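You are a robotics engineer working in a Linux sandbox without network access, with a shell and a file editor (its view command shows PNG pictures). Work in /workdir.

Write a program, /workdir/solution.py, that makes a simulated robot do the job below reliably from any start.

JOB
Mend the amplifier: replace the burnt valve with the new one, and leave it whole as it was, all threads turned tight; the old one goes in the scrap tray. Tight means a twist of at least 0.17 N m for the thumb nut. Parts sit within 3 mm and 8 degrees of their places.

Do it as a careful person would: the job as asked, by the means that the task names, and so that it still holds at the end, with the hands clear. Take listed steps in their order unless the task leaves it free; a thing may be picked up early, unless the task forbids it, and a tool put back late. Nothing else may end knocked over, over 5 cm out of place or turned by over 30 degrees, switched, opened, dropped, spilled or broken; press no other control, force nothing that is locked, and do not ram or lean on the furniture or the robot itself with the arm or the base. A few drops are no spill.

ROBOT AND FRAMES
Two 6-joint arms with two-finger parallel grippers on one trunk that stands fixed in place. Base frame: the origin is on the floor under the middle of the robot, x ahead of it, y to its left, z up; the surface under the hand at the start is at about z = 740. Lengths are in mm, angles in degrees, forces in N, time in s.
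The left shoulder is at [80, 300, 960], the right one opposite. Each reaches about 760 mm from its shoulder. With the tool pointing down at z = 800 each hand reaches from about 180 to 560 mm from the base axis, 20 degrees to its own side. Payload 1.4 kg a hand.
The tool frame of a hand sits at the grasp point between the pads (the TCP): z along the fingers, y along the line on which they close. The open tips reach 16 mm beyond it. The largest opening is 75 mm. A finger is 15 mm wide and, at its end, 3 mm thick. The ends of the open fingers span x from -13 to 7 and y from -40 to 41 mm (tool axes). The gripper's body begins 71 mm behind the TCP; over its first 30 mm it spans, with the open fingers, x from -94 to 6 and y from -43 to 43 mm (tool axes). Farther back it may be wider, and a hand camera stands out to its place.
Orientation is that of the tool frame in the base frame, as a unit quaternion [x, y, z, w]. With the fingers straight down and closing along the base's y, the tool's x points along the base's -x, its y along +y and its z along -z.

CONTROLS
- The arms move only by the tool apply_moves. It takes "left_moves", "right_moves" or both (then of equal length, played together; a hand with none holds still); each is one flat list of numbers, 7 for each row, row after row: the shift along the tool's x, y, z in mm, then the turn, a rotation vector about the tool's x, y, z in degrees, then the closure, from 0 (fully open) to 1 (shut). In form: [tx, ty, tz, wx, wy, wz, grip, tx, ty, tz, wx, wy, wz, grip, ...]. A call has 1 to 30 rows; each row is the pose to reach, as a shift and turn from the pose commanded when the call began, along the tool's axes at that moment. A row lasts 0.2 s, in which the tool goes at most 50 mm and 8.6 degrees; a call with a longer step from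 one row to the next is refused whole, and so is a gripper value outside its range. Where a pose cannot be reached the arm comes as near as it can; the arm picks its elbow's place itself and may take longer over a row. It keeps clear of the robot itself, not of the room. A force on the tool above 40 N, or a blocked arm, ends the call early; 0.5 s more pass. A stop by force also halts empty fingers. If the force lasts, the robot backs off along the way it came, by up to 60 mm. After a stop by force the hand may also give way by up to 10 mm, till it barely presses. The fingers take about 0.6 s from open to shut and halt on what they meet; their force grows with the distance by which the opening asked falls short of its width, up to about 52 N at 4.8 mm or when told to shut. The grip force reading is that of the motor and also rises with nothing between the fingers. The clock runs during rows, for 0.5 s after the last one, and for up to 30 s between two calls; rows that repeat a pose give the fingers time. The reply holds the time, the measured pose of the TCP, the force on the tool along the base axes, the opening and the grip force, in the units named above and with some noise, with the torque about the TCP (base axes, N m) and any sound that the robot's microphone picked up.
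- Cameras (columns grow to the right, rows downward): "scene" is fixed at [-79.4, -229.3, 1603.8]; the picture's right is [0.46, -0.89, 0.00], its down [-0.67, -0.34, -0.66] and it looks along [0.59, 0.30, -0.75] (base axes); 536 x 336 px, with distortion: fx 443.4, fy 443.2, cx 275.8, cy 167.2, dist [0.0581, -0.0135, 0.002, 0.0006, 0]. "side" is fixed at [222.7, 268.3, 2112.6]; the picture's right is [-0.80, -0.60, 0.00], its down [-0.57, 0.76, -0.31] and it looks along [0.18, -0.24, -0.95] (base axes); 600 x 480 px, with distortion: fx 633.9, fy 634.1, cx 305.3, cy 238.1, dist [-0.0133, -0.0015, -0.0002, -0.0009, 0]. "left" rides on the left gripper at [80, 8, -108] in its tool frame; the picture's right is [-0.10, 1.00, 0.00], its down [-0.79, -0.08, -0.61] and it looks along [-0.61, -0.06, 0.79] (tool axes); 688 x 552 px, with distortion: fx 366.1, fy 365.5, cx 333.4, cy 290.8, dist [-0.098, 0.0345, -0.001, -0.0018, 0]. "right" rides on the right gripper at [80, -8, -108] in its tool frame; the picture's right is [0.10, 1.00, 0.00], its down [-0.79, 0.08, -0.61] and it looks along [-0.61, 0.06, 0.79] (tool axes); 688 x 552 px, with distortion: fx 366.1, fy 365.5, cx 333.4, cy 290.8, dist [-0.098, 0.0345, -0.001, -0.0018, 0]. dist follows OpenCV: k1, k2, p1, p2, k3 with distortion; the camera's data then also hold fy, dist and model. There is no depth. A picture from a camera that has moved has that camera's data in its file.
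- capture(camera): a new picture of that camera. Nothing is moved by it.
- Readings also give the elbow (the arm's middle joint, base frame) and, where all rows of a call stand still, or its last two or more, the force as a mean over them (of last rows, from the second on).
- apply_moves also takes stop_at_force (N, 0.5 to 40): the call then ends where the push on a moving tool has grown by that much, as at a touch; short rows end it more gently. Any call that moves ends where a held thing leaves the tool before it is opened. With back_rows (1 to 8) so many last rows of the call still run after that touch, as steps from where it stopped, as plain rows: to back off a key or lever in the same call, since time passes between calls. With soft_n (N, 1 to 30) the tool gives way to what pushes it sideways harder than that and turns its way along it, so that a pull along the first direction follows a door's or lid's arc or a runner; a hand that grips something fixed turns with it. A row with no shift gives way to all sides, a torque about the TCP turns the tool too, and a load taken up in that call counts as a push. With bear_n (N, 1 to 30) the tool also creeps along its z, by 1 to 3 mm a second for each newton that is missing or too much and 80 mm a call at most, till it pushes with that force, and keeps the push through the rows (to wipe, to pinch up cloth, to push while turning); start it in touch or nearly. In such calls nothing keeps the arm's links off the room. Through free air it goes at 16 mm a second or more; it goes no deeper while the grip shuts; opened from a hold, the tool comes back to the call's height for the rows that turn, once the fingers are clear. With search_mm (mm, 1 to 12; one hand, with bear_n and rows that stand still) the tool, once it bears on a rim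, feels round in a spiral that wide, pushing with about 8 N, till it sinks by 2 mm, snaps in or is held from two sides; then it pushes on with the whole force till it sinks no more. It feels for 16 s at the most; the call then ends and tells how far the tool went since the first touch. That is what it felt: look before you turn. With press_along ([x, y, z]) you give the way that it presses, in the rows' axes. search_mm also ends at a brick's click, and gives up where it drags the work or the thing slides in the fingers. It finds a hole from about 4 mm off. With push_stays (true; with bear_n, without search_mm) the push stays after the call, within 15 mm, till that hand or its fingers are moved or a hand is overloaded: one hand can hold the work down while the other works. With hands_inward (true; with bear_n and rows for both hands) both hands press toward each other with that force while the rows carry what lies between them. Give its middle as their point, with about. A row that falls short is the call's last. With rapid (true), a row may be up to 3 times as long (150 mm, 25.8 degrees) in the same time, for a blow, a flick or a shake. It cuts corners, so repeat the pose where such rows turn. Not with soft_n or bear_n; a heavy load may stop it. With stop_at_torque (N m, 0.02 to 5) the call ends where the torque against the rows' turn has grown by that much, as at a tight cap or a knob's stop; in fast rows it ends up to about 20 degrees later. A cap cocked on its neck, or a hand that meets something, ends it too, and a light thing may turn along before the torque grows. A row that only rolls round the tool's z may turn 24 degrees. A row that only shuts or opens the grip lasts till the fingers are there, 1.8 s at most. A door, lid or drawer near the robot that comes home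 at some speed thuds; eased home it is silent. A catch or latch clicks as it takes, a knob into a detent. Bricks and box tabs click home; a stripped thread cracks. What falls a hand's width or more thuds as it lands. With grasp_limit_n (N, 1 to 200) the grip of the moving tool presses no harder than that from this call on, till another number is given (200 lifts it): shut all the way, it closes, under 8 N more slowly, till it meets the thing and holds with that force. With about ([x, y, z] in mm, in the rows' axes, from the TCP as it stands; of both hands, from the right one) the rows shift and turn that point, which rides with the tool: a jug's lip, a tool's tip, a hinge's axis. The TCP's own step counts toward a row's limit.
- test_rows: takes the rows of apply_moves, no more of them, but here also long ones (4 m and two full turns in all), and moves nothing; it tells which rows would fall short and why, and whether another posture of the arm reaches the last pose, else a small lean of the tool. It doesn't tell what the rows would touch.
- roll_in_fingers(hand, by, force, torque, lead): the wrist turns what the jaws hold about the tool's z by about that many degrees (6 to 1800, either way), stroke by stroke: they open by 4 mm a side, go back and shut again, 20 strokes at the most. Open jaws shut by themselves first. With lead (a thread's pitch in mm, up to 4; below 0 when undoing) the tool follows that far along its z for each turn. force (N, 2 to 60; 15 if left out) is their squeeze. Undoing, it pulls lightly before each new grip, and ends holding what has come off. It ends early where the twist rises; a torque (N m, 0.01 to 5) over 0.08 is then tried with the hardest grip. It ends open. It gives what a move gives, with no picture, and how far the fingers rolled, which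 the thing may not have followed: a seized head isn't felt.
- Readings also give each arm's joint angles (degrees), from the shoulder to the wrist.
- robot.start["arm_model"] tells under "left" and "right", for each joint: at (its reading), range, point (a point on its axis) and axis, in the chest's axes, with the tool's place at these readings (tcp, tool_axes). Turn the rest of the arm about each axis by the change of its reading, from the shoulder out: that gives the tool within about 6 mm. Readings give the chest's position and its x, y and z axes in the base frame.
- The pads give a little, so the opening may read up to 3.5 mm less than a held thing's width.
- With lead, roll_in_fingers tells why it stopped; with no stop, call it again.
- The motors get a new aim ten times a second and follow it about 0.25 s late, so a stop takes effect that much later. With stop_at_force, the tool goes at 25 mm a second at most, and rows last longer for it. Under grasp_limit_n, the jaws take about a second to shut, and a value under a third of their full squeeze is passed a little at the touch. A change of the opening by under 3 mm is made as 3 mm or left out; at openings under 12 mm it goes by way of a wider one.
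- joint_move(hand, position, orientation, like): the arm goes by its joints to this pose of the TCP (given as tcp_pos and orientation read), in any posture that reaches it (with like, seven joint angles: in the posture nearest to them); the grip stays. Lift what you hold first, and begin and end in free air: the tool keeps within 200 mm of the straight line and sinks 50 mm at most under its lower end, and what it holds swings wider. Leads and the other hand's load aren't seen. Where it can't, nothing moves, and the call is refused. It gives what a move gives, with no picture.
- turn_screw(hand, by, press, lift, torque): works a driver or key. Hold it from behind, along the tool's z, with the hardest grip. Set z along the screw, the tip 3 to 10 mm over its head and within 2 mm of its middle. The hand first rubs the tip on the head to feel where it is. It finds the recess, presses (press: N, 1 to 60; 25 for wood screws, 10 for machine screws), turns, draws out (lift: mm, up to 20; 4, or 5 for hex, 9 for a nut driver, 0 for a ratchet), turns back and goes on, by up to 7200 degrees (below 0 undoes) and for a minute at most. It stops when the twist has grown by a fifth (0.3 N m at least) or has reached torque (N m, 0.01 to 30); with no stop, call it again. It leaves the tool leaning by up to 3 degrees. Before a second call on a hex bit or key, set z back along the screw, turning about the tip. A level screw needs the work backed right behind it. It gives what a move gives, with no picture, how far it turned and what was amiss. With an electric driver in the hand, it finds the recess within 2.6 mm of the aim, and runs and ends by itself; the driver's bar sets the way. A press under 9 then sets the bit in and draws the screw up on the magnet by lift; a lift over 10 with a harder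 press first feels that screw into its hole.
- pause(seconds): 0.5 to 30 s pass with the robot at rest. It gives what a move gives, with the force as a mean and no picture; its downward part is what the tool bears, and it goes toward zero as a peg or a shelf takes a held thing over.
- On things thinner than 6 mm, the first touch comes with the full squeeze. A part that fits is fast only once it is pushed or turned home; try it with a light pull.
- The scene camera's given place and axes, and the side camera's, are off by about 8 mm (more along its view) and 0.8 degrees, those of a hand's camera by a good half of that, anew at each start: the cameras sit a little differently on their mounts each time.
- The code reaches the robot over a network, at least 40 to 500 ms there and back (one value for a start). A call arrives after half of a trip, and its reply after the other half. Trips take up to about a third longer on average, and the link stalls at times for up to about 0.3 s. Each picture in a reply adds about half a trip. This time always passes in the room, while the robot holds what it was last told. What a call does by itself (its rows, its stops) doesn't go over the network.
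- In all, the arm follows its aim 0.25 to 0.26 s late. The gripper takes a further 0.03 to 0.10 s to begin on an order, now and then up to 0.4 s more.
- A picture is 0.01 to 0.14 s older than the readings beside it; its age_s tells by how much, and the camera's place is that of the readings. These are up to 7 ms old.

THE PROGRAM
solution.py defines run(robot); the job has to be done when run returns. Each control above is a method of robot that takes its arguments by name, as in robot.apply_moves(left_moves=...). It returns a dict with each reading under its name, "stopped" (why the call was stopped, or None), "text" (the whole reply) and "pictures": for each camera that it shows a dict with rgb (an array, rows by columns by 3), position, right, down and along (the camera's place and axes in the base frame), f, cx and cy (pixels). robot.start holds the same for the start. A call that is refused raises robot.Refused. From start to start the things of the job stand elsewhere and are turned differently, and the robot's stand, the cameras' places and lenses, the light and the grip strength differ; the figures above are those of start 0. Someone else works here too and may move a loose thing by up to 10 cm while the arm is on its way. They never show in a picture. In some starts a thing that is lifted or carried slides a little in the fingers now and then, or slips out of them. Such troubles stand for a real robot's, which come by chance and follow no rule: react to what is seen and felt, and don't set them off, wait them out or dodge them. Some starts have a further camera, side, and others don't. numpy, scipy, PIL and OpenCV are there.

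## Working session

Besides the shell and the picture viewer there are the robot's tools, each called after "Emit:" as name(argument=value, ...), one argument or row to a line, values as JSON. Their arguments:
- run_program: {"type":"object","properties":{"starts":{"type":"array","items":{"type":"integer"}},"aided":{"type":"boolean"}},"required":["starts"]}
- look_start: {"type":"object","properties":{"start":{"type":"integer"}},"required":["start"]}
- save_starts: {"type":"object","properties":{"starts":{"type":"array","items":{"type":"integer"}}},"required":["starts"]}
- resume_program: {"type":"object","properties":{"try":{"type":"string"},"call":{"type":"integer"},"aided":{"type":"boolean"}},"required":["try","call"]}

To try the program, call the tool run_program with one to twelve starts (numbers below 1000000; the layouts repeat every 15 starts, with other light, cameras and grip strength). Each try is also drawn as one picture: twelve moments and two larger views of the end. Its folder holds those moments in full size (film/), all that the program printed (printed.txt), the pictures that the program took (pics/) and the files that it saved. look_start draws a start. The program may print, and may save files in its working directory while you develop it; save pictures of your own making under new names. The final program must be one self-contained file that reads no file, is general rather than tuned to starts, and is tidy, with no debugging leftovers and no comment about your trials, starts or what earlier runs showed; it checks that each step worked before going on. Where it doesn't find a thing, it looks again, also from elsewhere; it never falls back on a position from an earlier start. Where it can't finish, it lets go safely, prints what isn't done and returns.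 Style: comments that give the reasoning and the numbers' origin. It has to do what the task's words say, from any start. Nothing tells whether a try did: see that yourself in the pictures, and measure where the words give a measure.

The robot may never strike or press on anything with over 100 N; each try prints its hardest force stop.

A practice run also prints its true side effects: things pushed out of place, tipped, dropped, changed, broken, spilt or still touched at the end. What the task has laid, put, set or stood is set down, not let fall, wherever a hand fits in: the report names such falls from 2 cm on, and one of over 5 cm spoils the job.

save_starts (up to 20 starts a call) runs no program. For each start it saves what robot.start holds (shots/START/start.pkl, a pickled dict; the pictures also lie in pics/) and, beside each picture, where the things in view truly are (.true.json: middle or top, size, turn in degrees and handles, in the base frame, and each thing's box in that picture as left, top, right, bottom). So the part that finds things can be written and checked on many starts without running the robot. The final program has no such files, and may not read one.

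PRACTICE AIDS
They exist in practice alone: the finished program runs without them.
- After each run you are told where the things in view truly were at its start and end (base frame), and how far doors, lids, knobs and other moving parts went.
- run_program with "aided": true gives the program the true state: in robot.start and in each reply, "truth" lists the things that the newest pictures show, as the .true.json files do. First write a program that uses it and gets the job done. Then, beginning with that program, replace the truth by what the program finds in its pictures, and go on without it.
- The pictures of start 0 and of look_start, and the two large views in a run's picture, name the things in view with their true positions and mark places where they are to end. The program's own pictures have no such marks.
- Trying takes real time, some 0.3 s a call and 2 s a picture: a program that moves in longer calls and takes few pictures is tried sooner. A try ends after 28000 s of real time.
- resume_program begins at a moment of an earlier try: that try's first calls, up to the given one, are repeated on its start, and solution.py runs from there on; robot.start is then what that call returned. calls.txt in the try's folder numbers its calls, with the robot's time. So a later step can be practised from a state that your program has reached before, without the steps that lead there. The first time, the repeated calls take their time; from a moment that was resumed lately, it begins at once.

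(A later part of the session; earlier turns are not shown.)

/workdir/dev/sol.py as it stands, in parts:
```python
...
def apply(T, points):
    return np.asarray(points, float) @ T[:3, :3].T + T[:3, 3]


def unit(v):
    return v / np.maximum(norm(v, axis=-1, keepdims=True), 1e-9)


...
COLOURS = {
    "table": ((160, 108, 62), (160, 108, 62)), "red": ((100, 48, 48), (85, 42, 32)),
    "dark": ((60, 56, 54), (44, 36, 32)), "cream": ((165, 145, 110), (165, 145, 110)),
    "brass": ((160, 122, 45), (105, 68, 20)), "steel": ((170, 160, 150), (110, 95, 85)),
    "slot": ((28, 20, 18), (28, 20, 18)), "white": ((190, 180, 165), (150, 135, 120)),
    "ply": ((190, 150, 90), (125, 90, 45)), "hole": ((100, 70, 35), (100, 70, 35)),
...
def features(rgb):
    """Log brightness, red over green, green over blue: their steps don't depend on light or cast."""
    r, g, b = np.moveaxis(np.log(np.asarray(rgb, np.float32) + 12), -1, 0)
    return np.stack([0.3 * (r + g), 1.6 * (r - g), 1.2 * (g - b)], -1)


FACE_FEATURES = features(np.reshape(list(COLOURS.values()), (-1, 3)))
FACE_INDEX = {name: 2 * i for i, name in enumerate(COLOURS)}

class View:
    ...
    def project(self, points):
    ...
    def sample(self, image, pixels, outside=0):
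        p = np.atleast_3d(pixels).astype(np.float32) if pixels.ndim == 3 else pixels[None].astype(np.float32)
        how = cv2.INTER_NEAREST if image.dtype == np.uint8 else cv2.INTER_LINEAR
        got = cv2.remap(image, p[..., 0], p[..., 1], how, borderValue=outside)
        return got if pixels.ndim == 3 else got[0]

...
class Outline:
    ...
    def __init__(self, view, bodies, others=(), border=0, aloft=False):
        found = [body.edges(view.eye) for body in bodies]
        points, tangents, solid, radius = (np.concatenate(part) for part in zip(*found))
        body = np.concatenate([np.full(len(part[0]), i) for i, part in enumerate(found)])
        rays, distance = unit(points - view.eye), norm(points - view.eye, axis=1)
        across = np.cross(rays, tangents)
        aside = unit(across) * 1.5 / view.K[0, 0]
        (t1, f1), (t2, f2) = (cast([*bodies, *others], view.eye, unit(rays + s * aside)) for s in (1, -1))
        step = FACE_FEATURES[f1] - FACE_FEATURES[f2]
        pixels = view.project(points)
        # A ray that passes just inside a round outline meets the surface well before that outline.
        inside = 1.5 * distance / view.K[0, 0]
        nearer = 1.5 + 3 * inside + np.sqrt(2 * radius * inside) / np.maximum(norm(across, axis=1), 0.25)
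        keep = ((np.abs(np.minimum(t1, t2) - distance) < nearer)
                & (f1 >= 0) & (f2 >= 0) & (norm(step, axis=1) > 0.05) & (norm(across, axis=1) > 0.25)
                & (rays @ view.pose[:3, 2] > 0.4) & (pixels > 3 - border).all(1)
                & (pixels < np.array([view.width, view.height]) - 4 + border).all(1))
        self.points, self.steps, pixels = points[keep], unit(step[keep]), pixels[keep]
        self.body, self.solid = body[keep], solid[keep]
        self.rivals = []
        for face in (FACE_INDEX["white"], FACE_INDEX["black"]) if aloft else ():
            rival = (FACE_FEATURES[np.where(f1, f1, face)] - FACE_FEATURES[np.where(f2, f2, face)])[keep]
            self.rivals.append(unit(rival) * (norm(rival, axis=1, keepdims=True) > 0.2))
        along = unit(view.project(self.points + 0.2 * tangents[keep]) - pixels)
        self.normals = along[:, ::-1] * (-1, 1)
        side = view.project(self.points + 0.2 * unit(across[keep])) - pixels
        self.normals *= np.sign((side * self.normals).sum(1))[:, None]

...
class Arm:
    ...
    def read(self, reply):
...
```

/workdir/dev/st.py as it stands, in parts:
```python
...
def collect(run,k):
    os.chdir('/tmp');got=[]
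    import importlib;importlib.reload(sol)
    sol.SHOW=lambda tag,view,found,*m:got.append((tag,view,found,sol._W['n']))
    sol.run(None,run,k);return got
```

```bash
cd /workdir && cat src/55_valves.py src/60_nuts.py src/80_steps.py src/90_run.py; cat dev/wrap.py; cat dev/old_60.py | sed -n 55,200p; cat dev/lg.sh dev/zz.py dev/st.py; ls runs dev
```

```text
    def survey(self):
        self.stand, self.tray, self.new = Thing("stand"), Thing("tray"), Thing("new valve")
        self.find(self.stand, self.tray, self.new)

    # -- the valves
    # The new valve lies on the table.  No grip that reaches it there fits between the other valves, so
    # it is taken aslant, stood in the block, and taken again from above.

    @staticmethod
    def valve_holds(pitches, heights, depths=(8,)):
        """Rows of grips across a valve's glass, in all turns about it, and the figures of each row.
        At pitch 0 the fingers point along the valve to its foot; its axis passes the tool at z = depth."""
        figures = np.array([(p, h, d) for p in pitches for h in heights for d in depths], float)
        holds = [tool_at(h * UP, attitude(0, p), (-2, 0, d)) for p, h, d in figures]
        return turned(np.eye(4), 6) @ np.array(holds)[:, None], figures.T

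    def upending_hold(self):
        holds, (pitch, _, _) = self.valve_holds((-60, -52, -45, 53, 59, 65), (42, 54))
        # With a pitch below 0 the camera looks along the valve and sees little of its foot.
        return self.best_hold(self.new, holds, 0.25 * (pitch < 0), turned(raised(self.stand.pose, STAND_TOP), 6), (30, 25))

    def lay_out_valve(self):
        """Lay the new valve in the open, turned so that it can be upended."""
        valve, out = self.new, self.outward(self.amp[:, 3])
        places = np.array([lying(*apply(self.amp, (x, y, 0))[:2], out + yaw)
                           for x in range(-300, 130, 20) for y in range(-260, -80, 20) for yaw in range(0, 360, 20)])
        places = places[self.free_places(valve, places) > 25]
        upending = self.valve_holds([59], [54])[0][0]
        upending = upending[(places[:1] @ upending)[:, 2, 2].argmin()] if len(places) else upending[0]
        merit = self.rate(places @ upending, valve, 30)
        good = self.rng.permutation(np.flatnonzero(merit > max(merit.max(initial=0) - 0.2, 0.4)))[:60]
        # It may be laid down rolled a little, as the grip needs.
        places = places[good, None] @ np.array([placed(0, 0, roll) for roll in (0, -15, 15, -30, 30)])
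        costs = np.array([0, 0.05, 0.05, 0.15, 0.15])
        holds, (_, height, depth) = self.valve_holds([*range(-140, -59, 10), *range(55, 126, 10)], (9, 30, 42, 54), (8, 11, 14))
        upper = (valve.pose @ holds)[0, :, 2, 1]
        holds = holds[:, np.abs(upper) < 0.65].reshape(-1, 1, 4, 4)
        hold_costs = np.repeat((depth - 8) / 25 + np.abs(height - 30) / 200, len(holds) // len(depth))
        merit, hold = self.best_hold(valve, holds, hold_costs, places, (30, 30), costs) if len(good) else (-9, None)
        if merit < -0.9:
            raise Trouble("no grip on the new valve")
        self.pick(valve, hold, 25)
        self.rise(30)
        self.check_grasp()
        self.set_down(self.best_place(valve, self.grasp, places, 30, costs)[1])

    def stand_valve(self):
        valve = self.new
        for _ in range(3):
            self.locate(valve)
            merit, hold = self.upending_hold()
            if merit > 0.3:
                break
            self.lay_out_valve()
        else:
            raise Trouble("the new valve can't be upended")
        self.pick(valve, hold, 30)
        self.rise(30)
        self.check_grasp()
        self.into_stand(self.best_place(valve, self.grasp, turned(raised(self.stand.pose, STAND_TOP), 4), 25)[1])

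    def into_stand(self, seat):
        arm = self.arm
        self.travel(raised(seat, SPIGOT + 14) @ inv(self.grasp))
        view = self.check_grasp()
        before = self.stand.pose
        self.refit(view, self.stand, 2, 1)
        seat = raised(placed(*self.stand.pose[:2, 3], bearing(seat[:2, 0])), STAND_TOP + self.stand.pose[2, 3])
        self.insert(seat, SPIGOT, (0, 0, -SPIGOT), 2)
        self.let_go()
        self.back_off()

    def insert(self, seat, depth, tip, force):
        """Lower the held thing by depth onto its seat."""
        arm = self.arm
        goal, point = seat @ inv(self.grasp), apply(self.grasp, tip)
        arm.approach(raised(goal, depth + 4), point, level=0.4, height=2)
        self.press(force)
        arm.line(raised(goal, -2), step=1.5, learn=False)
        LOG("  insert", motion_of(arm.pose @ inv(goal), apply(goal, point)), arm.reply[arm.hand + "_contact_force"], [(t["centre"], t["yaw"], t["tilt"]) for t in TRUTH(self.held.name)])

    def tray_places(self):
        """Poses of a valve in the tray, as flat as may be, and what its fall from each of them costs."""
        places, falls = [], []
        for tilt in (55, 65, 75, 85):
            for yaw in (-36, -18, 0, 18, 36, 144, 162, 180, 198, 216):
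                for spare in (1, 7):
                    # The lower edge of the base is lowest; the middle comes to rest 16 mm above the floor.
                    height = 32 * np.cos(np.radians(tilt)) + 15.5 * np.sin(np.radians(tilt)) + spare
                    R = rot(z=90 + yaw) @ rot(y=tilt)
                    middle = (TRAY_FLOOR + height) * UP - heading(90 + yaw) * (4 + 32 * (1 - np.sin(np.radians(tilt))))
                    places.append(self.tray.pose @ tool_at(middle, R, VALVE_MIDDLE))
                    falls.append(height - 15.5 + abs(wrap(2 * yaw)) / 20)
        return turned(places, 12), np.array(falls)[:, None] / 30

    def pulling_hold(self):
        holds, (pitch, _, _) = self.valve_holds(range(-35, 56, 10), (46, 56))
        places, costs = self.tray_places()
        return self.best_hold(self.old, holds, np.abs(pitch - 12) / 500, places, (30, 30), costs)

    # -- the nuts
    # The far nut is out of reach with the fingers straight down, so they are pitched forward and the
    # hand swings about the stud in strokes.

    NUT_POINT = np.array([-0.5, 0, 10])    # between the tips, which then stay 2.5 mm above the cage
    NUT_PITCH = 20
    NUT_OPENING = 36
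    NUT_FORCE = 25

    def nut_hold(self, head, yaw):
        return tool_at(head, attitude(self.outward(head) + yaw, self.NUT_PITCH), self.NUT_POINT)

    def swing(self, head):
        """Half the widest stroke that the joints allow."""
        for half in range(90, 20, -5):
            poses = [self.nut_hold(head + dz * UP, yaw) for yaw in np.linspace(-half, half, 9) for dz in (0, 35)]
            if slack(self.arm.joints_for(poses)).min() > 4:
                return half
        raise Trouble("a nut is out of reach")

    def sweep(self, head, start, end, lift):
        """Poses of a stroke; lift gives the height over the head for each share of it."""
        shares = np.linspace(0, 1, int(abs(end - start) / 7.5) + 2)[1:]
        return [self.nut_hold(head + lift(s) * UP, start + s * (end - start)) for s in shares]

    def unscrew(self, nut):
        arm = self.arm
        head = apply(nut.pose, NUT_HEAD)
        half = self.swing(head)
        arm.travel(self.nut_hold(head + 35 * UP, -half), self.obstacles())
        arm.open_to(self.NUT_OPENING)
        shift = self.match(self.look(), [self.cage, nut], [1.2, 1.2, 1.2, 0.2, 0.2, 0.2], head)
        head = head if shift is None else apply(shift, head)
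        arm.approach(self.nut_hold(head, -half), self.NUT_POINT, level=1.5, turn=3)
        # The thread has a pitch of 1 mm and lets go after a little over six turns.
        for _ in range(9 * 180 // half):
            if abs(arm.grip(self.NUT_FORCE) - 23) > 2.5:
                raise Trouble("the fingers missed a nut")
            # Each stroke ends with a pull of 9 mm: on its thread the nut lets the hand follow by 3.
            low = apply(arm.pose, self.NUT_POINT)[2]
            head[2], nominal = low, head[2]
            pull = [self.nut_hold(head + dz * UP, half) for dz in (3, 6, 9)]
            arm.follow(self.sweep(head, -half, half, lambda s: 0) + pull, learn=False)
            head[2] = nominal + half / 180
            LOG("stroke", apply(arm.pose, self.NUT_POINT) - head, arm.opening)
            if apply(arm.pose, self.NUT_POINT)[2] > low + 5:
                nut.pose = frame(apply(arm.pose, self.NUT_POINT) - NUT_HEAD)
                self.take(nut)
                self.rise(20)
                return
            arm.open_to(self.NUT_OPENING)
            arm.follow(self.sweep(head, half, -half, lambda s: min(4, 20 * (1 - s))))
            arm.settle(self.nut_hold(head, -half), self.NUT_POINT, level=2, height=3, turn=3, tries=3)
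        raise Trouble("a nut doesn't come off")


    def steps(self):
        return [("find", self.find_work), ("calibrate", self.calibrate), ("survey", self.survey), ("stand", self.stand_valve), ("end", lambda: None)]


def run(robot):
    job = Job(robot)
    for name, step in job.steps():
        step()


# ======== development wrapper
import pickle as _pk, os as _os, time as _time, traceback as _tb
np.set_printoptions(precision=2, suppress=True, linewidth=200)
_W = dict(n=0, quiet=False, t=0, f=None, shown=0, truth=None)
def LOG(*a):
    if _W["f"] is None: _W["f"] = open("log.txt", "w")
    a = [round(float(x), 2) if isinstance(x, (float, np.floating)) else x for x in a]
    print("[%d %.0fs]" % (_W["n"], _W["t"]), *a, file=_W["f"], flush=True)
def TRUTH(name):
    return [t for t in _W["truth"] or [] if name in t["name"]]
def SHOW(tag, view, found, *more):
    im = cv2.LUT(view.rgb[..., ::-1].copy(), (255 * (np.arange(256) / 255) ** .7).astype(np.uint8))
    cv2.drawContours(im, cv2.findContours(view.hidden, cv2.RETR_LIST, cv2.CHAIN_APPROX_SIMPLE)[0], -1, (120, 60, 0), 1)
    for f in (found,) + more:
        if f:
            for p, w, s in zip(view.project(apply(f.motion, f.outline.points)), f.weights, f.seen):
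                if s: cv2.circle(im, tuple(np.int32(p * 16)), 10, (0, 255, 0) if w > .25 else (255, 0, 255), -1, cv2.LINE_AA, 4)
    _os.makedirs("dbg", exist_ok=True); _W["shown"] += 1
    if found:
        px = view.project(apply(found.motion, found.outline.points)); c = (px.min(0) + px.max(0)) / 2; h = max((px.max(0) - px.min(0)).max() / 2 + 25, 60); k = 230 / h
        z = cv2.warpAffine(cv2.LUT(view.rgb[..., ::-1].copy(), (255 * (np.arange(256) / 255) ** .7).astype(np.uint8)), np.array([[k, 0, (h - c[0]) * k], [0, k, (h - c[1]) * k]]), (460, 460), flags=cv2.INTER_CUBIC)
        for p, w, s in zip((px - c + h) * k, found.weights, found.seen):
            if s: cv2.circle(z, tuple(np.int32(p * 16)), 16, (0, 255, 0) if w > .25 else (255, 0, 255), -1, cv2.LINE_AA, 4)
        cv2.putText(z, "%d %s %.2f" % (_W["n"], tag, found.quality), (3, 14), 0, .5, (0, 255, 255)); cv2.imwrite("dbg/z%04d_%03d.jpg" % (_W["n"], _W["shown"]), z, [1, 93])
    cv2.imwrite("dbg/%04d_%03d_%s.jpg" % (_W["n"], _W["shown"], tag), im, [1, 93])
class _Done(BaseException): pass
class _Robot:
    def __init__(s, robot, replay=None):
        s.robot, s.log = robot, []
        s.old = _pk.load(open("/workdir/runs/%s/log.pkl" % replay, "rb")) if replay else None
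        s.start = s.old["start"] if replay else robot.start
        s.Refused = robot.Refused if robot else RuntimeError
        _W["truth"] = s.start.get("truth")
    def __getattr__(s, name):
        def call(**kw):
            _W["n"] += 1
            if s.robot is None:
                if _W["n"] > len(s.old["log"]): raise _Done()
                e = s.old["log"][_W["n"] - 1]
                if e["name"] != name: LOG("replay differs", e["name"], name); raise _Done()
                r = e["r"]
            else:
                try: r = getattr(s.robot, name)(**kw)
                except s.Refused as x: r = dict(refused=str(x))
            s.log.append(dict(name=name, kw=kw, r=r))
            if "refused" in r: LOG("REFUSED", name, r["refused"]); raise s.Refused(r["refused"])
            _W["t"] = r.get("time", _W["t"]); _W["truth"] = r.get("truth", _W["truth"])
            x = [l for l in r["text"].split("\n") if not l.startswith(("left_", "right_", "chest", "time", "taken")) and "joints allow" not in l]
            if x: LOG("  TEXT", name, x)
            return r
        return call
def _freeze(job):
    seen = {}
    def f(x):
        if isinstance(x, (Arm, Thing)):
            if id(x) not in seen:
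                seen[id(x)] = None
                seen[id(x)] = (type(x).__name__, {k: f(v) for k, v in x.__dict__.items() if k not in ("robot", "fixed_edges")})
            return ("@", id(x))
        if isinstance(x, list): return [f(v) for v in x]
        if isinstance(x, dict): return {k: f(v) for k, v in x.items() if k != "pictures"}
        return x
    return dict(job=f({k: v for k, v in job.__dict__.items() if k != "robot"}), seen=seen, n=_W["n"])
def _thaw(job, st):
    objs = {i: Arm(job.robot, d["hand"]) if c == "Arm" else Thing(d["name"], d["pose"]) for i, (c, d) in st["seen"].items()}
    def f(x):
        if isinstance(x, tuple) and len(x) == 2 and isinstance(x[0], str) and x[0] == "@": return objs[x[1]]
        if isinstance(x, list): return [f(v) for v in x]
        if isinstance(x, dict): return {k: f(v) for k, v in x.items()}
        return x
    for i, (c, d) in st["seen"].items(): objs[i].__dict__.update({k: f(v) for k, v in d.items() if c == "Arm" or k not in MODELS[d["name"]]})
    job.__dict__.update(f(st["job"])); _W["n"] = st["n"]
_run, _steps = run, Job.steps
def run(robot, replay=REPLAY, first=UPTO):
    if replay and "," in replay: replay = next(x for x in replay.split(",") if x.split("_")[1] == _os.path.basename(_os.getcwd()).split("_")[1])
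    r = _Robot(robot, replay); t = _time.time()
    def steps(job):
        def marked(k, name, step):
            def go():
                if k not in done:
                    done.add(k); _pk.dump(_freeze(job), open("state_%d.pkl" % k, "wb")); LOG("STEP", k, name, "call", _W["n"], "real", _time.time() - t)
                try: step()
                except Trouble as x: LOG("TROUBLE", x, [f.name for f in _tb.extract_tb(x.__traceback__)][1:]); raise
            return name, go
        if replay and first:
            _thaw(job, _pk.load(open("/workdir/runs/%s/state_%d.pkl" % (replay, first), "rb"))); r.log = r.old["log"][:_W["n"]]
        done = set()
        return [marked(k, *s) for k, s in enumerate(_steps(job))][first:LAST]
    Job.steps = steps
    try: _run(r)
    except _Done: LOG("replay ends")
    except Trouble as x: print(x)
    except Exception: LOG(_tb.format_exc()); print(_tb.format_exc()[-600:])
    finally:
        LOG("real time", _time.time() - t)
        if robot: _pk.dump(dict(start=r.start, log=r.log), open("log.pkl", "wb"))
        raise Trouble("a nut doesn't come off")

    def check_grasp(self, spread, pivot):
        """Measure how the held thing lies in the fingers."""
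        thing = self.held
        view = self.look()
        shift = self.match(view, [thing], spread, apply(thing.pose, pivot))
        if shift is None:
            raise Trouble("the thing is not in the fingers as it should be")
        thing.pose = shift @ thing.pose
        self.take(thing)
        return view

    def park_nut(self, nut):
        arm = self.arm
        self.check_grasp([1.5, 1.5, 1.5, 2, 2, 0], NUT_HEAD)
        places = [p for p in apply(self.amp, NUT_RESTS)
                  if all(norm(p - other.pose[:3, 3]) > 40 for other in self.nuts if other is not nut)]
        poses = np.array([[placed(*p[:2], yaw, p[2] + dz) @ inv(self.grasp) for dz in (0, 30)]
                          for p in places for yaw in range(0, 360, 10)])
        merit = arm.merit(poses, self.obstacles(), self.NUT_OPENING).min(1)
        best = np.nanargmax(merit - norm(arm.joints_for(poses[:, 0]) - arm.q, axis=1) / 2000)
        LOG("park", merit[best], apply(inv(self.amp), poses[best, 0, :3, 3]))
        down, above = poses[best]
        arm.travel(above, self.obstacles())
        arm.approach(raised(down, 5), self.NUT_POINT, level=0.8)
        arm.line(raised(down, -3), step=1.5, learn=False)
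        LOG("set down", motion_of(arm.pose @ inv(down), down[:3, 3]))
        self.let_go(self.NUT_OPENING)
        self.rise(30)
        shift = self.match(self.look(), [nut], [2, 2, 1, 0, 0, 0], apply(nut.pose, NUT_HEAD))
        LOG([(t["centre"], t["yaw"], t["tilt"]) for t in TRUTH("nut")])

    # -- the cage

    def lift_cage(self):
        arm, cage = self.arm, self.cage
        yaw = bearing(cage.pose[:2, 0])
        rng = np.random.default_rng(0)
        tilts = np.c_[rng.choice([0, 180], 400), rng.uniform(-10, 50, 400), rng.uniform(-35, 35, 400)]
        holds = np.array([tool_at(HANDLE, attitude(*tilt), (-2, 0, 6)) for tilt in tilts])
        merit = np.array([arm.merit(raised(cage.pose, dz) @ holds, self.obstacles(cage), 30) for dz in (0, 60, 125)]).min(0)
        merit -= norm(tilts[:, 1:] * (1, 1.5), axis=1) / 150
        spots = [placed(*apply(self.amp, (x, y, 0))[:2], a, TABLE - DECK) for x in range(-150, 200, 25) for y in range(-250, -100, 20) for a in yaw + np.arange(-60, 61, 15)]
        for i in np.argsort(-merit)[:10]:
            hold = holds[i]
            load = cage.load(inv(hold))
            good = arm.merit(np.array([[raised(s, dz) @ hold for dz in (25, 100, 180)] for s in spots]), self.obstacles(cage), 30, load).min(1)
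            room = np.array([min(box_distance(apply(s, [c for c, _ in cage.spheres]), *b).min() for b in self.obstacles(cage)) for s in spots])
            score = good + np.minimum(room, 90) / 60
            LOG("cage", tilts[i], merit[i], good.max(), score.max())
            if good[score.argmax()] > 0:
                break
        spot = spots[score.argmax()]
        LOG("spot", apply(inv(self.amp), spot[:3, 3]), wrap(bearing(spot[:2, 0]) - yaw))
        arm.travel(cage.pose @ hold @ frame((0, 0, -45)), self.obstacles())
        arm.open_to(34)
        shift = self.match(self.look(), [cage], [1.5, 1.5, 1.2, 0.2, 0.2, 0.6], apply(cage.pose, HANDLE))
        cage.pose = shift @ cage.pose
        arm.approach(cage.pose @ hold, level=0.8)
        LOG("grip", arm.grip(50))
        self.take(cage)
        home = arm.pose
        def both():
            view = self.look()
            for name in ("cage", "lifted cage"):
                cage.__dict__.update(make(name, cage.pose).__dict__)
                self.match(view, [cage], [1.5, 1.5, 1.5, 2, 2, 1], apply(cage.pose, HANDLE))
        for dz in (10, 30, 70, 125):
            arm.line(raised(home, dz), step=5, learn=False)
            LOG("lift", motion_of(arm.pose @ inv(home), home[:3, 3]), arm.opening, arm.reply[arm.hand + "_contact_force"])
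            both()
            LOG([(t["centre"], t["yaw"], t["tilt"]) for t in TRUTH("cage")])
        down = spot @ inv(self.grasp)
        arm.line(raised(down, arm.pose[2, 3] - down[2, 3]), step=15, learn=False)
        arm.line(raised(down, 25), step=15, learn=False)
        both()
        down = spot @ inv(self.grasp)
        arm.line(raised(down, 4), step=4, learn=False)
        self.press(1)
        arm.line(down, step=1.5, learn=False)
        LOG("set down", motion_of(arm.pose @ inv(down), down[:3, 3]))
        self.let_go(34)
        arm.line(arm.pose @ frame((0, 0, -45)), learn=False)
        both()
        LOG([(t["centre"], t["yaw"], t["tilt"]) for t in TRUTH("cage")])

    def fake(self):
        self.arm.look()
        for t in {0: [(414, -79, 50), (660, -9, 80)], 1: [(363, 336, 50), (587, 348, 80)]}[int(self.arm.hand == "left")]:
            self.things.append(Thing("x", np.eye(4), [(None, (t[0], t[1], t[2], TABLE, 772))]))
        self.things.append(Thing("x", self.amp, [(None, (-175, -30, 35, TABLE, 772))]))

    def view_from(self, target, distance, count, seed=0):
        arm, rng = self.arm, np.random.default_rng(seed)
        poses = []
        for _ in range(3000):
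            R = attitude(self.outward(target) + rng.uniform(-115, 115), rng.uniform(-30, 45), rng.uniform(-35, 35)) @ arm.mount[:3, :3]
            poses.append(frame(target - distance * unit(R @ (0, -0.42, 1)), R) @ inv(arm.mount))
        poses = np.array(poses)
        poses = poses[arm.merit(poses, self.obstacles(), 75) >= 1]
        poses = poses[arm.clearance(arm.joints_for(poses), self.obstacles(), 75) > 25]
        eyes = (poses @ arm.mount)[:, :3, 3]
        taken = [int(eyes[:, 2].argmax())]
        while len(taken) < count:
            taken.append(int(np.min(norm(eyes[:, None] - eyes[taken], axis=2), 1).argmax()))
        for i in sorted(taken, key=lambda i: arm.joints_for(poses[i])[5]):
            arm.travel(poses[i], self.obstacles())
            view = arm.look()
            _pk.dump(view.pose, open("pose_%d.pkl" % _W["n"], "wb"))
            LOG("picture", apply(inv(self.amp), view.eye))

    def explore(self):
        self.arm.open_to(75)
        self.view_from(apply(self.amp, (0, 0, 825)), 190, 6)
        self.view_from(apply(self.amp, (-175, -30, 760)), 190, 4)
        self.view_from(np.array([(414, -79, 755), (363, 336, 755)][self.arm.hand == "left"], float), 180, 5)
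        self.view_from(np.array([(660, -9, 755), (587, 348, 755)][self.arm.hand == "left"], float), 240, 3)

    def steps(self):
        return [("find", self.find_work), ("calibrate", self.calibrate), ("fake", self.fake)] + [
            ("nut", lambda k=k, f=f: f(self.nuts[k])) for k in (0, 1) for f in (self.unscrew, self.park_nut)] + [
            ("cage", self.lift_cage), ("explore", self.explore), ("end", lambda: None)]
#!/bin/bash
# lg.sh RUNPREFIX [from-step] : filtered logs
for d in /workdir/runs/$1*; do echo "=== $(basename $d)"; awk -v k="${2:-0}" '/STEP/{if($4>=k)p=1} p' $d/log.txt | grep -v -e ' cal ' -e '    x ' -e settle -e stroke -e tips $3 | sed 's/np.float64//g; s/array//g; s/  */ /g' | cut -c1-${W:-190}; done
"""zz.py DIR[:from[-to]] ... -> v/a.png of the zoomed debug pictures"""
import sys,glob,cv2,numpy as np
ims=[]
for a in sys.argv[1:]:
    d,*r=a.split(':');d='/workdir/'+(d if d=='off' else 'runs/'+d)
    for f in sorted(glob.glob(d+'/dbg/z*.jpg')):
        n=int(f.split('/z')[-1][:4]);ok=not r
        for part in (r[0].split(',') if r else []):
            lo,*hi=part.split('-');ok|=int(lo)<=n<=int((hi or [lo])[0] or 9999)
        if ok: ims.append(cv2.imread(f))
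c=4 if len(ims)<=12 else 5
if c==5: ims=[cv2.resize(i,(380,380),interpolation=cv2.INTER_AREA) for i in ims[:20]]
c=min(c,len(ims))
while len(ims)%c: ims.append(0*ims[0])
cv2.imwrite('/workdir/v/a.png',np.vstack([np.hstack(ims[i:i+c]) for i in range(0,len(ims),c)]))
"""replay a run offline and keep (view, fit) of each SHOW"""
import sys,os,shutil,pickle,numpy as np
sys.path.insert(0,'/workdir/dev')
import sol
def collect(run,k):
    os.chdir('/tmp');got=[]
    import importlib;importlib.reload(sol)
    sol.SHOW=lambda tag,view,found,*m:got.append((tag,view,found,sol._W['n']))
    sol.run(None,run,k);return got
dev:
004_start0.pkl
004_start2.pkl
004_start3.pkl
__pycache__
ba.py
base.py
col.py
kin0.py
lay.py
lg.sh
m1.py
m2.py
m3.py
m4.py
meas.py
model0.py
mont.py
old_60.py
ortho.py
p1.py
p2.py
p3.py
p4.py
pic.py
poses3.pkl
poses3b.pkl
s1.py
sol.py
st.py
summ.py
t1.py
t10.py
t11.py
t12.py
t13.py
t14.py
t2.py
t3.py
t4.py
t5.py
t6.py
t7.py
t8.py
t9.py
track.py
vis.py
wrap.py
zz.py

runs:
002_start0
003_start0
004_start0
004_start2
004_start3
005_start0
006_start0
006_start3
007_start0
008_start0
009_start0
010_start2
010_start3
011_start3
012_start0
012_start3
013_start0
013_start3
014_start0
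015_start3
016_start0
016_start3
017_start0
017_start3
```

```bash
cd /workdir && dev/lg.sh 017 2; python dev/zz.py 017_start0:26- 017_start3:26-; cat dev/s1.py
```

```text
=== 017_start0
[24 57s] STEP 2 survey call 24 real 34.02
[26 61s] spot stand (([-183.5 , -21.94]), 179, (0.49))
[26 61s] spot tray (([-284.4 , 55.61]), -57, (0.25))
[26 61s] spot new valve (([-58.82, -72.26]), 1, (0.18))
[28 66s] spot new valve (([-56.95, -74.16]), 0, (0.28))
[28 66s] STEP 3 stand call 28 real 40.05
[30 71s] match new valve (0.28, 76, ([-0.38, 0.14, -0.24, -0. , 0. , 0.48]))
[30 71s] hold new valve -9.0 False
[30 71s] hold new valve 0.58 (([-13.31, -4.33, 32. ]), ([ 0.95, 0.31, -0. ]))
[33 76s] match new valve (0.23, 59, ([ 0.41, -0.39, 0.22, 0.02, -0.02, 1.06]))
[36 81s] grip new valve 27.6
[38 83s] match new valve (0.37, 48, ([-0.98, 0.43, 2.26, -1.57, 1.56, -0.77]))
[41 87s] match new valve (0.35, 46, ([-0.81, 0.45, 1.04, 0.2 , 0.5 , -0.14]))
[44 93s] set down [ 0.54 0.12 4.59 0.07 -0.17 0.16]
[49 99s] match new valve (0.25, 68, ([-1.68, -3.5 , -0.44, 0. , 0.01, -0.4 ]))
[49 99s] hold new valve 0.93 (([-7.7 , -2.5 , 55.57]), ([ 0.86, 0.28, -0.42]))
[52 105s] match new valve (0.17, 46, ([-0.11, -1.33, -0.39, 0.01, 0.02, 0.52]))
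[52 105s] "solution.py", line 1585, in go
 try: step()
 ~~~~^^
 File "solution.py", line 1400, in stand_valve
 self.pick(valve, hold, 30)
 ~~~~~~~~~^^^^^^^^^^^^^^^^^
 File "solution.py", line 1233, in pick
 self.refit(self.look(), thing, 2, turn)
 ~~~~~~~~~~^^^^^^^^^^^^^^^^^^^^^^^^^^^^^
 File "solution.py", line 1094, in refit
 thing.pose = self.match(view, [thing], spread, apply(thing.pose, thing.middle)) @ thing.pose
 ~~~~~~~~~~^^^^^^^^^^^^^^^^^^^^^^^^^^^^^^^^^^^^^^^^^^^^^^^^^^^^^^^^
 File "solution.py", line 1088, in match
 raise Trouble("the %s is not where it should be" % things[0].name)
<run_path>.Trouble: the new valve is not where it should be

[52 105s] Traceback (most recent call last):
 File "solution.py", line 1593, in run
 try: _run(r)
 ~~~~^^^
 File "solution.py", line 1507, in run
 step()
 ~~~~^^
 File "solution.py", line 1585, in go
 try: step()
 ~~~~^^
 File "solution.py", line 1400, in stand_valve
 self.pick(valve, hold, 30)
 ~~~~~~~~~^^^^^^^^^^^^^^^^^
 File "solution.py", line 1233, in pick
 self.refit(self.look(), thing, 2, turn)
 ~~~~~~~~~~^^^^^^^^^^^^^^^^^^^^^^^^^^^^^
 File "solution.py", line 1094, in refit
 thing.pose = self.match(view, [thing], spread, apply(thing.pose, thing.middle)) @ thing.pose
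 ~~~~~~~~~~^^^^^^^^^^^^^^^^^^^^^^^^^^^^^^^^^^^^^^^^^^^^^^^^^^^^^^^^
 File "solution.py", line 1088, in match
 raise Trouble("the %s is not where it should be" % things[0].name)
<run_path>.Trouble: the new valve is not where it should be

[52 105s] real time 56.01
=== 017_start3
[25 56s] STEP 2 survey call 25 real 29.45
[27 61s] spot stand (([-179.94, -24.12]), 90, (0.66))
[27 61s] spot tray (([-218.39, 109.99]), 166, (0.18))
[27 61s] spot new valve (([-207.31, -110.13]), 106, (0.28))
[29 66s] spot tray (([-215.4 , 111.61]), 166, (0.32))
[29 66s] STEP 3 stand call 29 real 35.28
[31 72s] match new valve (0.22, 60, ([-0.01, -2.7 , 0.11, -0.01, 0.02, -0.13]))
[31 72s] hold new valve 0.52 (([-8.05, 0.85, 43.57]), ([ 0.9 , -0.09, -0.42]))
[34 76s] match new valve (0.19, 51, ([-0.19, 0.89, -0.04, -0. , 0.02, -0.15]))
[34 76s] "solution.py", line 1585, in go
 try: step()
 ~~~~^^
 File "solution.py", line 1400, in stand_valve
 self.pick(valve, hold, 30)
 ~~~~~~~~~^^^^^^^^^^^^^^^^^
 File "solution.py", line 1233, in pick
 self.refit(self.look(), thing, 2, turn)
 ~~~~~~~~~~^^^^^^^^^^^^^^^^^^^^^^^^^^^^^
 File "solution.py", line 1094, in refit
 thing.pose = self.match(view, [thing], spread, apply(thing.pose, thing.middle)) @ thing.pose
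 ~~~~~~~~~~^^^^^^^^^^^^^^^^^^^^^^^^^^^^^^^^^^^^^^^^^^^^^^^^^^^^^^^^
 File "solution.py", line 1088, in match
 raise Trouble("the %s is not where it should be" % things[0].name)
<run_path>.Trouble: the new valve is not where it should be

[34 76s] Traceback (most recent call last):
 File "solution.py", line 1593, in run
 try: _run(r)
 ~~~~^^^
 File "solution.py", line 1507, in run
 step()
 ~~~~^^
 File "solution.py", line 1585, in go
 try: step()
 ~~~~^^
 File "solution.py", line 1400, in stand_valve
 self.pick(valve, hold, 30)
 ~~~~~~~~~^^^^^^^^^^^^^^^^^
 File "solution.py", line 1233, in pick
 self.refit(self.look(), thing, 2, turn)
 ~~~~~~~~~~^^^^^^^^^^^^^^^^^^^^^^^^^^^^^
 File "solution.py", line 1094, in refit
 thing.pose = self.match(view, [thing], spread, apply(thing.pose, thing.middle)) @ thing.pose
 ~~~~~~~~~~^^^^^^^^^^^^^^^^^^^^^^^^^^^^^^^^^^^^^^^^^^^^^^^^^^^^^^^^
 File "solution.py", line 1088, in match
 raise Trouble("the %s is not where it should be" % things[0].name)
<run_path>.Trouble: the new valve is not where it should be

[34 76s] real time 38.97
from st import *
G=collect('017_start0',2)+collect('017_start3',2)
from sol import *
for tag,v,f,n in G:
    o=f.outline;px=v.project(apply(f.motion,o.points));place,like,seen=edge_candidates(v,px,o,2)
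    k=(like/(1+place**2)).argmax(1);r=np.arange(len(k));pl=place[r,k];lk=like[r,k]
    st=lambda d:v.sample(v.features,px+(pl+d)[:,None]*o.normals)-v.sample(v.features,px+(pl-d)[:,None]*o.normals)
    s1,s2=st(.5),st(2.5)
    key=np.c_[o.solid,(o.steps*np.sign(o.steps[:,:1])).round(1)];sg=np.sign(o.steps[:,:1])
    print(n,tag,round(f.quality,2))
    for u in np.unique(key,axis=0):
        m=(key==u).all(1)&seen
        if m.sum()>15: print('   ',u,m.sum(),'like %.2f'%lk[m].mean(),'off %.2f±%.2f'%((pl*sg[:,0])[m&(lk>.1)].mean(),(pl*sg[:,0])[m&(lk>.1)].std()),(s1*sg)[m].mean(0),(s2*sg)[m].mean(0))Traceback (most recent call last):
  File "/workdir/dev/zz.py", line 14, in <module>
    while len(ims)%c: ims.append(0*ims[0])
          ~~~~~~~~^~
ZeroDivisionError: integer modulo by zero
```

View /workdir/v/a.png

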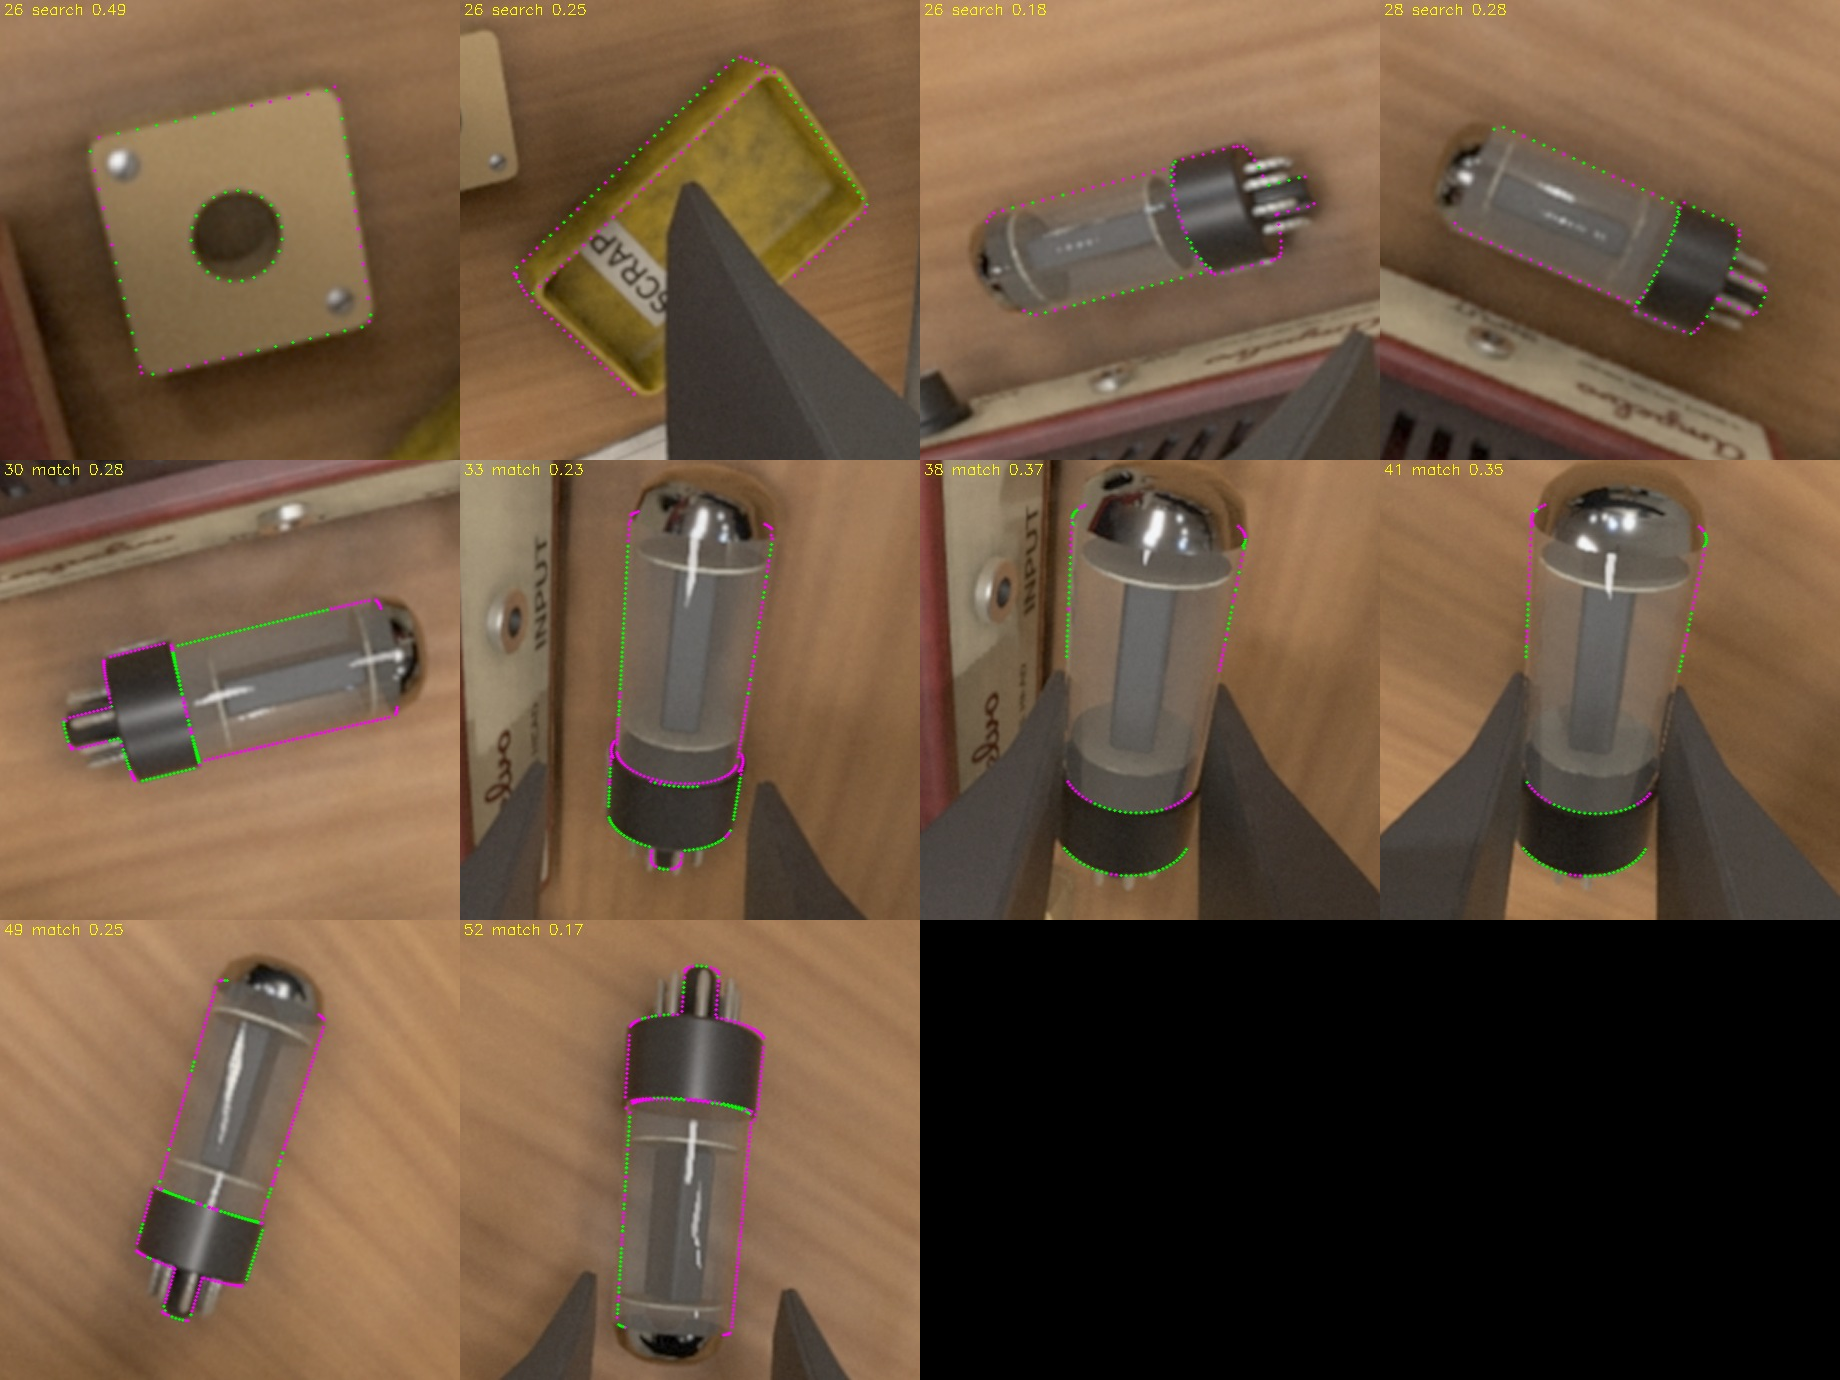

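View /workdir/start0/pics/000_scene.png

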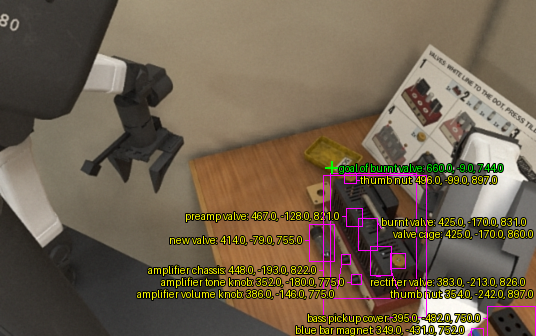

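```bash
cd /workdir && python - <<'E'
import re
p='src/20_vision.py';s=open(p).read()
s=s.replace('''FACE_FEATURES = features(np.reshape(list(COLOURS.values()), (-1, 3)))
FACE_INDEX''','''def face_steps():
    """The step of the features across an edge between any two faces.  Cameras blur hue more than
    brightness, so only a part of the change in hue shows at the edge itself."""
    faces = np.reshape(list(COLOURS.values()), (-1, 3)).astype(float)
    middle, change = (faces[:, None] + faces) / 2, faces[:, None] - faces
    light = change @ (0.3, 0.59, 0.11)
    change = light[..., None] + KCH * (change - light[..., None])
    return 5 * (features(middle + change / 10) - features(middle - change / 10))


KCH = 0.6
FACE_STEPS = face_steps()
FACE_INDEX''')
s=s.replace("step = FACE_FEATURES[f1] - FACE_FEATURES[f2]","step = FACE_STEPS[f1, f2]")
s=s.replace("rival = (FACE_FEATURES[np.where(f1, f1, face)] - FACE_FEATURES[np.where(f2, f2, face)])[keep]","rival = FACE_STEPS[np.where(f1, f1, face), np.where(f2, f2, face)][keep]")
s=s.replace("self.body, self.solid = body[keep], solid[keep]","self.body, self.solid = body[keep], solid[keep]\n        self.faces = np.c_[f1, f2][keep]")
open(p,'w').write(s)
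E
git status >/dev/null 2>&1 || echo nogit; cp -r src /tmp/src_bak1; python build.py
cat > dev/s2.py <<'E'
from st import *
import sol
G=collect('017_start0',0)+collect('017_start3',0)
from sol import *
names=[n+s for n in COLOURS for s in ('T','S')]
rows={}
for tag,v,f,n in G:
    if f is None or v.width<650: continue
    o=f.outline;px=v.project(apply(f.motion,o.points))
    t=np.arange(-2,2.01,.5);line=px[:,None]+t[None,:,None]*o.normals[:,None]
    pl=v.sample(v.smooth,line);ft=v.sample(v.features,line)
    sl=norm(pl[:,2:]-pl[:,:-2],axis=2);k=sl.argmax(1);r=np.arange(len(k))
    st=(ft[:,2:]-ft[:,:-2])[r,k];d=(pl[:,2:]-pl[:,:-2])[r,k]
    for a,s,dd,ok in zip(o.faces,st,d,f.seen):
        if ok:
            sg=1 if a[0]<a[1] else -1
            rows.setdefault(tuple(sorted(a)),[]).append(np.r_[s*sg,dd*sg])
import pickle;pickle.dump(rows,open('/tmp/rows.pkl','wb'))
for key,v in sorted(rows.items()):
    v=np.array(v)
    if len(v)>40:
        out=[]
        for k in (.2,.35,.5,.7,1):
            sol.KCH=k;e=unit(sol.face_steps()[key]);out.append((np.clip(unit(v[:,:3])@e,0,1)**2).mean())
        print(names[key[0]],names[key[1]],len(v),np.median(v,0),np.array(out))
E
cd dev && time python s2.py
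```

```text
nogit
tableT redT 353 [ 0.1  -0.15  0.05 14.32 15.5   8.98] [0.68 0.81 0.84 0.78 0.62]
tableT redS 190 [ 0.06 -0.14 -0.    6.31  8.44  6.05] [0.53 0.56 0.57 0.5  0.32]
tableT darkT 1076 [ 0.12  0.08  0.09 28.38 17.4   7.26] [0.25 0.5  0.72 0.79 0.73]
tableT darkS 290 [ 0.21 -0.01  0.01 34.66 25.43 16.95] [0.57 0.75 0.87 0.83 0.54]
tableT creamS 244 [ -0.17   0.16   0.09 -21.71 -22.79 -19.91] [0.87 0.84 0.8  0.75 0.7 ]
tableT brassT 293 [ 0.02 -0.04 -0.13  4.82  4.06 11.  ] [0.22 0.37 0.43 0.47 0.49]
tableT brassS 73 [ 0.08 -0.08 -0.17 16.02 17.25 22.21] [0.88 0.87 0.86 0.83 0.78]
tableT steelT 114 [ -0.06   0.13   0.1   -8.23 -18.11 -23.07] [0.91 0.94 0.94 0.93 0.91]
tableT plyT 83 [ -0.14   0.08   0.05 -23.2  -20.82 -16.29] [0.77 0.81 0.83 0.81 0.72]
tableT yellowT 84 [-0.01  0.   -0.09 -1.35 -1.04 -0.32] [0.49 0.5  0.5  0.5  0.5 ]
tableT yellowS 59 [ 0.03 -0.   -0.04  3.79  2.62  4.12] [0.5  0.5  0.5  0.49 0.47]
tableT glassS 183 [ 0.01  0.04  0.03  2.95  0.86 -0.97] [0.33 0.4  0.42 0.44 0.45]
tableT blackS 138 [ 0.18 -0.01 -0.01 31.02 25.06 19.63] [0.68 0.84 0.85 0.65 0.35]
redT redS 532 [ 0.06 -0.03 -0.05  8.09  5.07  6.35] [0.54 0.5  0.41 0.29 0.2 ]
redT darkT 127 [-0.02  0.17  0.02  1.65 -5.75 -6.18] [0.63 0.72 0.74 0.76 0.77]
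redT darkS 712 [ 0.13  0.09 -0.02 16.39  7.45  7.08] [0.45 0.74 0.76 0.65 0.55]
redT creamS 545 [ -0.13   0.24   0.   -17.03 -24.54 -19.35] [0.87 0.92 0.94 0.92 0.87]
redT steelT 118 [ -0.21   0.08   0.02 -35.74 -39.91 -41.56] [0.86 0.8  0.74 0.67 0.58]
redT steelS 219 [-0.03  0.05  0.   -2.43 -2.7  -2.28] [0.44 0.43 0.43 0.41 0.4 ]
redS creamS 641 [ -0.2    0.27   0.07 -29.62 -35.03 -29.49] [0.93 0.96 0.97 0.96 0.91]
darkT darkS 1526 [ 0.11 -0.07 -0.04  9.89 11.15 12.15] [0.76 0.78 0.79 0.8  0.79]
darkT brassT 237 [ -0.17  -0.03  -0.15 -34.8  -25.46  -8.67] [0.22 0.57 0.82 0.8  0.68]
darkT brassS 354 [ -0.11  -0.06  -0.17 -12.07  -7.59  -0.66] [0.64 0.68 0.66 0.64 0.63]
darkT steelS 63 [ 0.06 -0.07 -0.02  5.06  8.03  8.04] [0.15 0.16 0.17 0.18 0.18]
darkT slotT 4224 [ 0.2  -0.03 -0.01 15.43 15.62 15.27] [0.81 0.8  0.79 0.78 0.75]
darkT slotS 41 [0.03 0.01 0.   2.48 2.72 2.63] [0.46 0.45 0.44 0.43 0.41]
darkS steelT 65 [ -0.32   0.04   0.02 -60.33 -61.25 -59.92] [0.98 0.98 0.99 0.99 0.99]
brassT brassS 275 [ 0.18 -0.07 -0.18 32.86 29.34 20.22] [0.79 0.83 0.86 0.88 0.63]
steelT steelS 141 [ 0.21 -0.04 -0.01 40.39 44.17 44.49] [0.95 0.94 0.94 0.93 0.91]
plyT holeT 46 [ 0.2  -0.04 -0.06 34.54 29.71 21.85] [0.72 0.78 0.84 0.91 0.95]
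yellowT yellowS 48 [ 0.07 -0.04 -0.16 18.51 19.18  8.31] [0.76 0.77 0.78 0.76 0.2 ]
glassS blackS 119 [ 0.14 -0.01 -0.01 14.01 13.15 12.11] [0.71 0.7  0.68 0.61 0.49]
real	0m32.337s
user	0m38.352s
sys	0m1.000s
```

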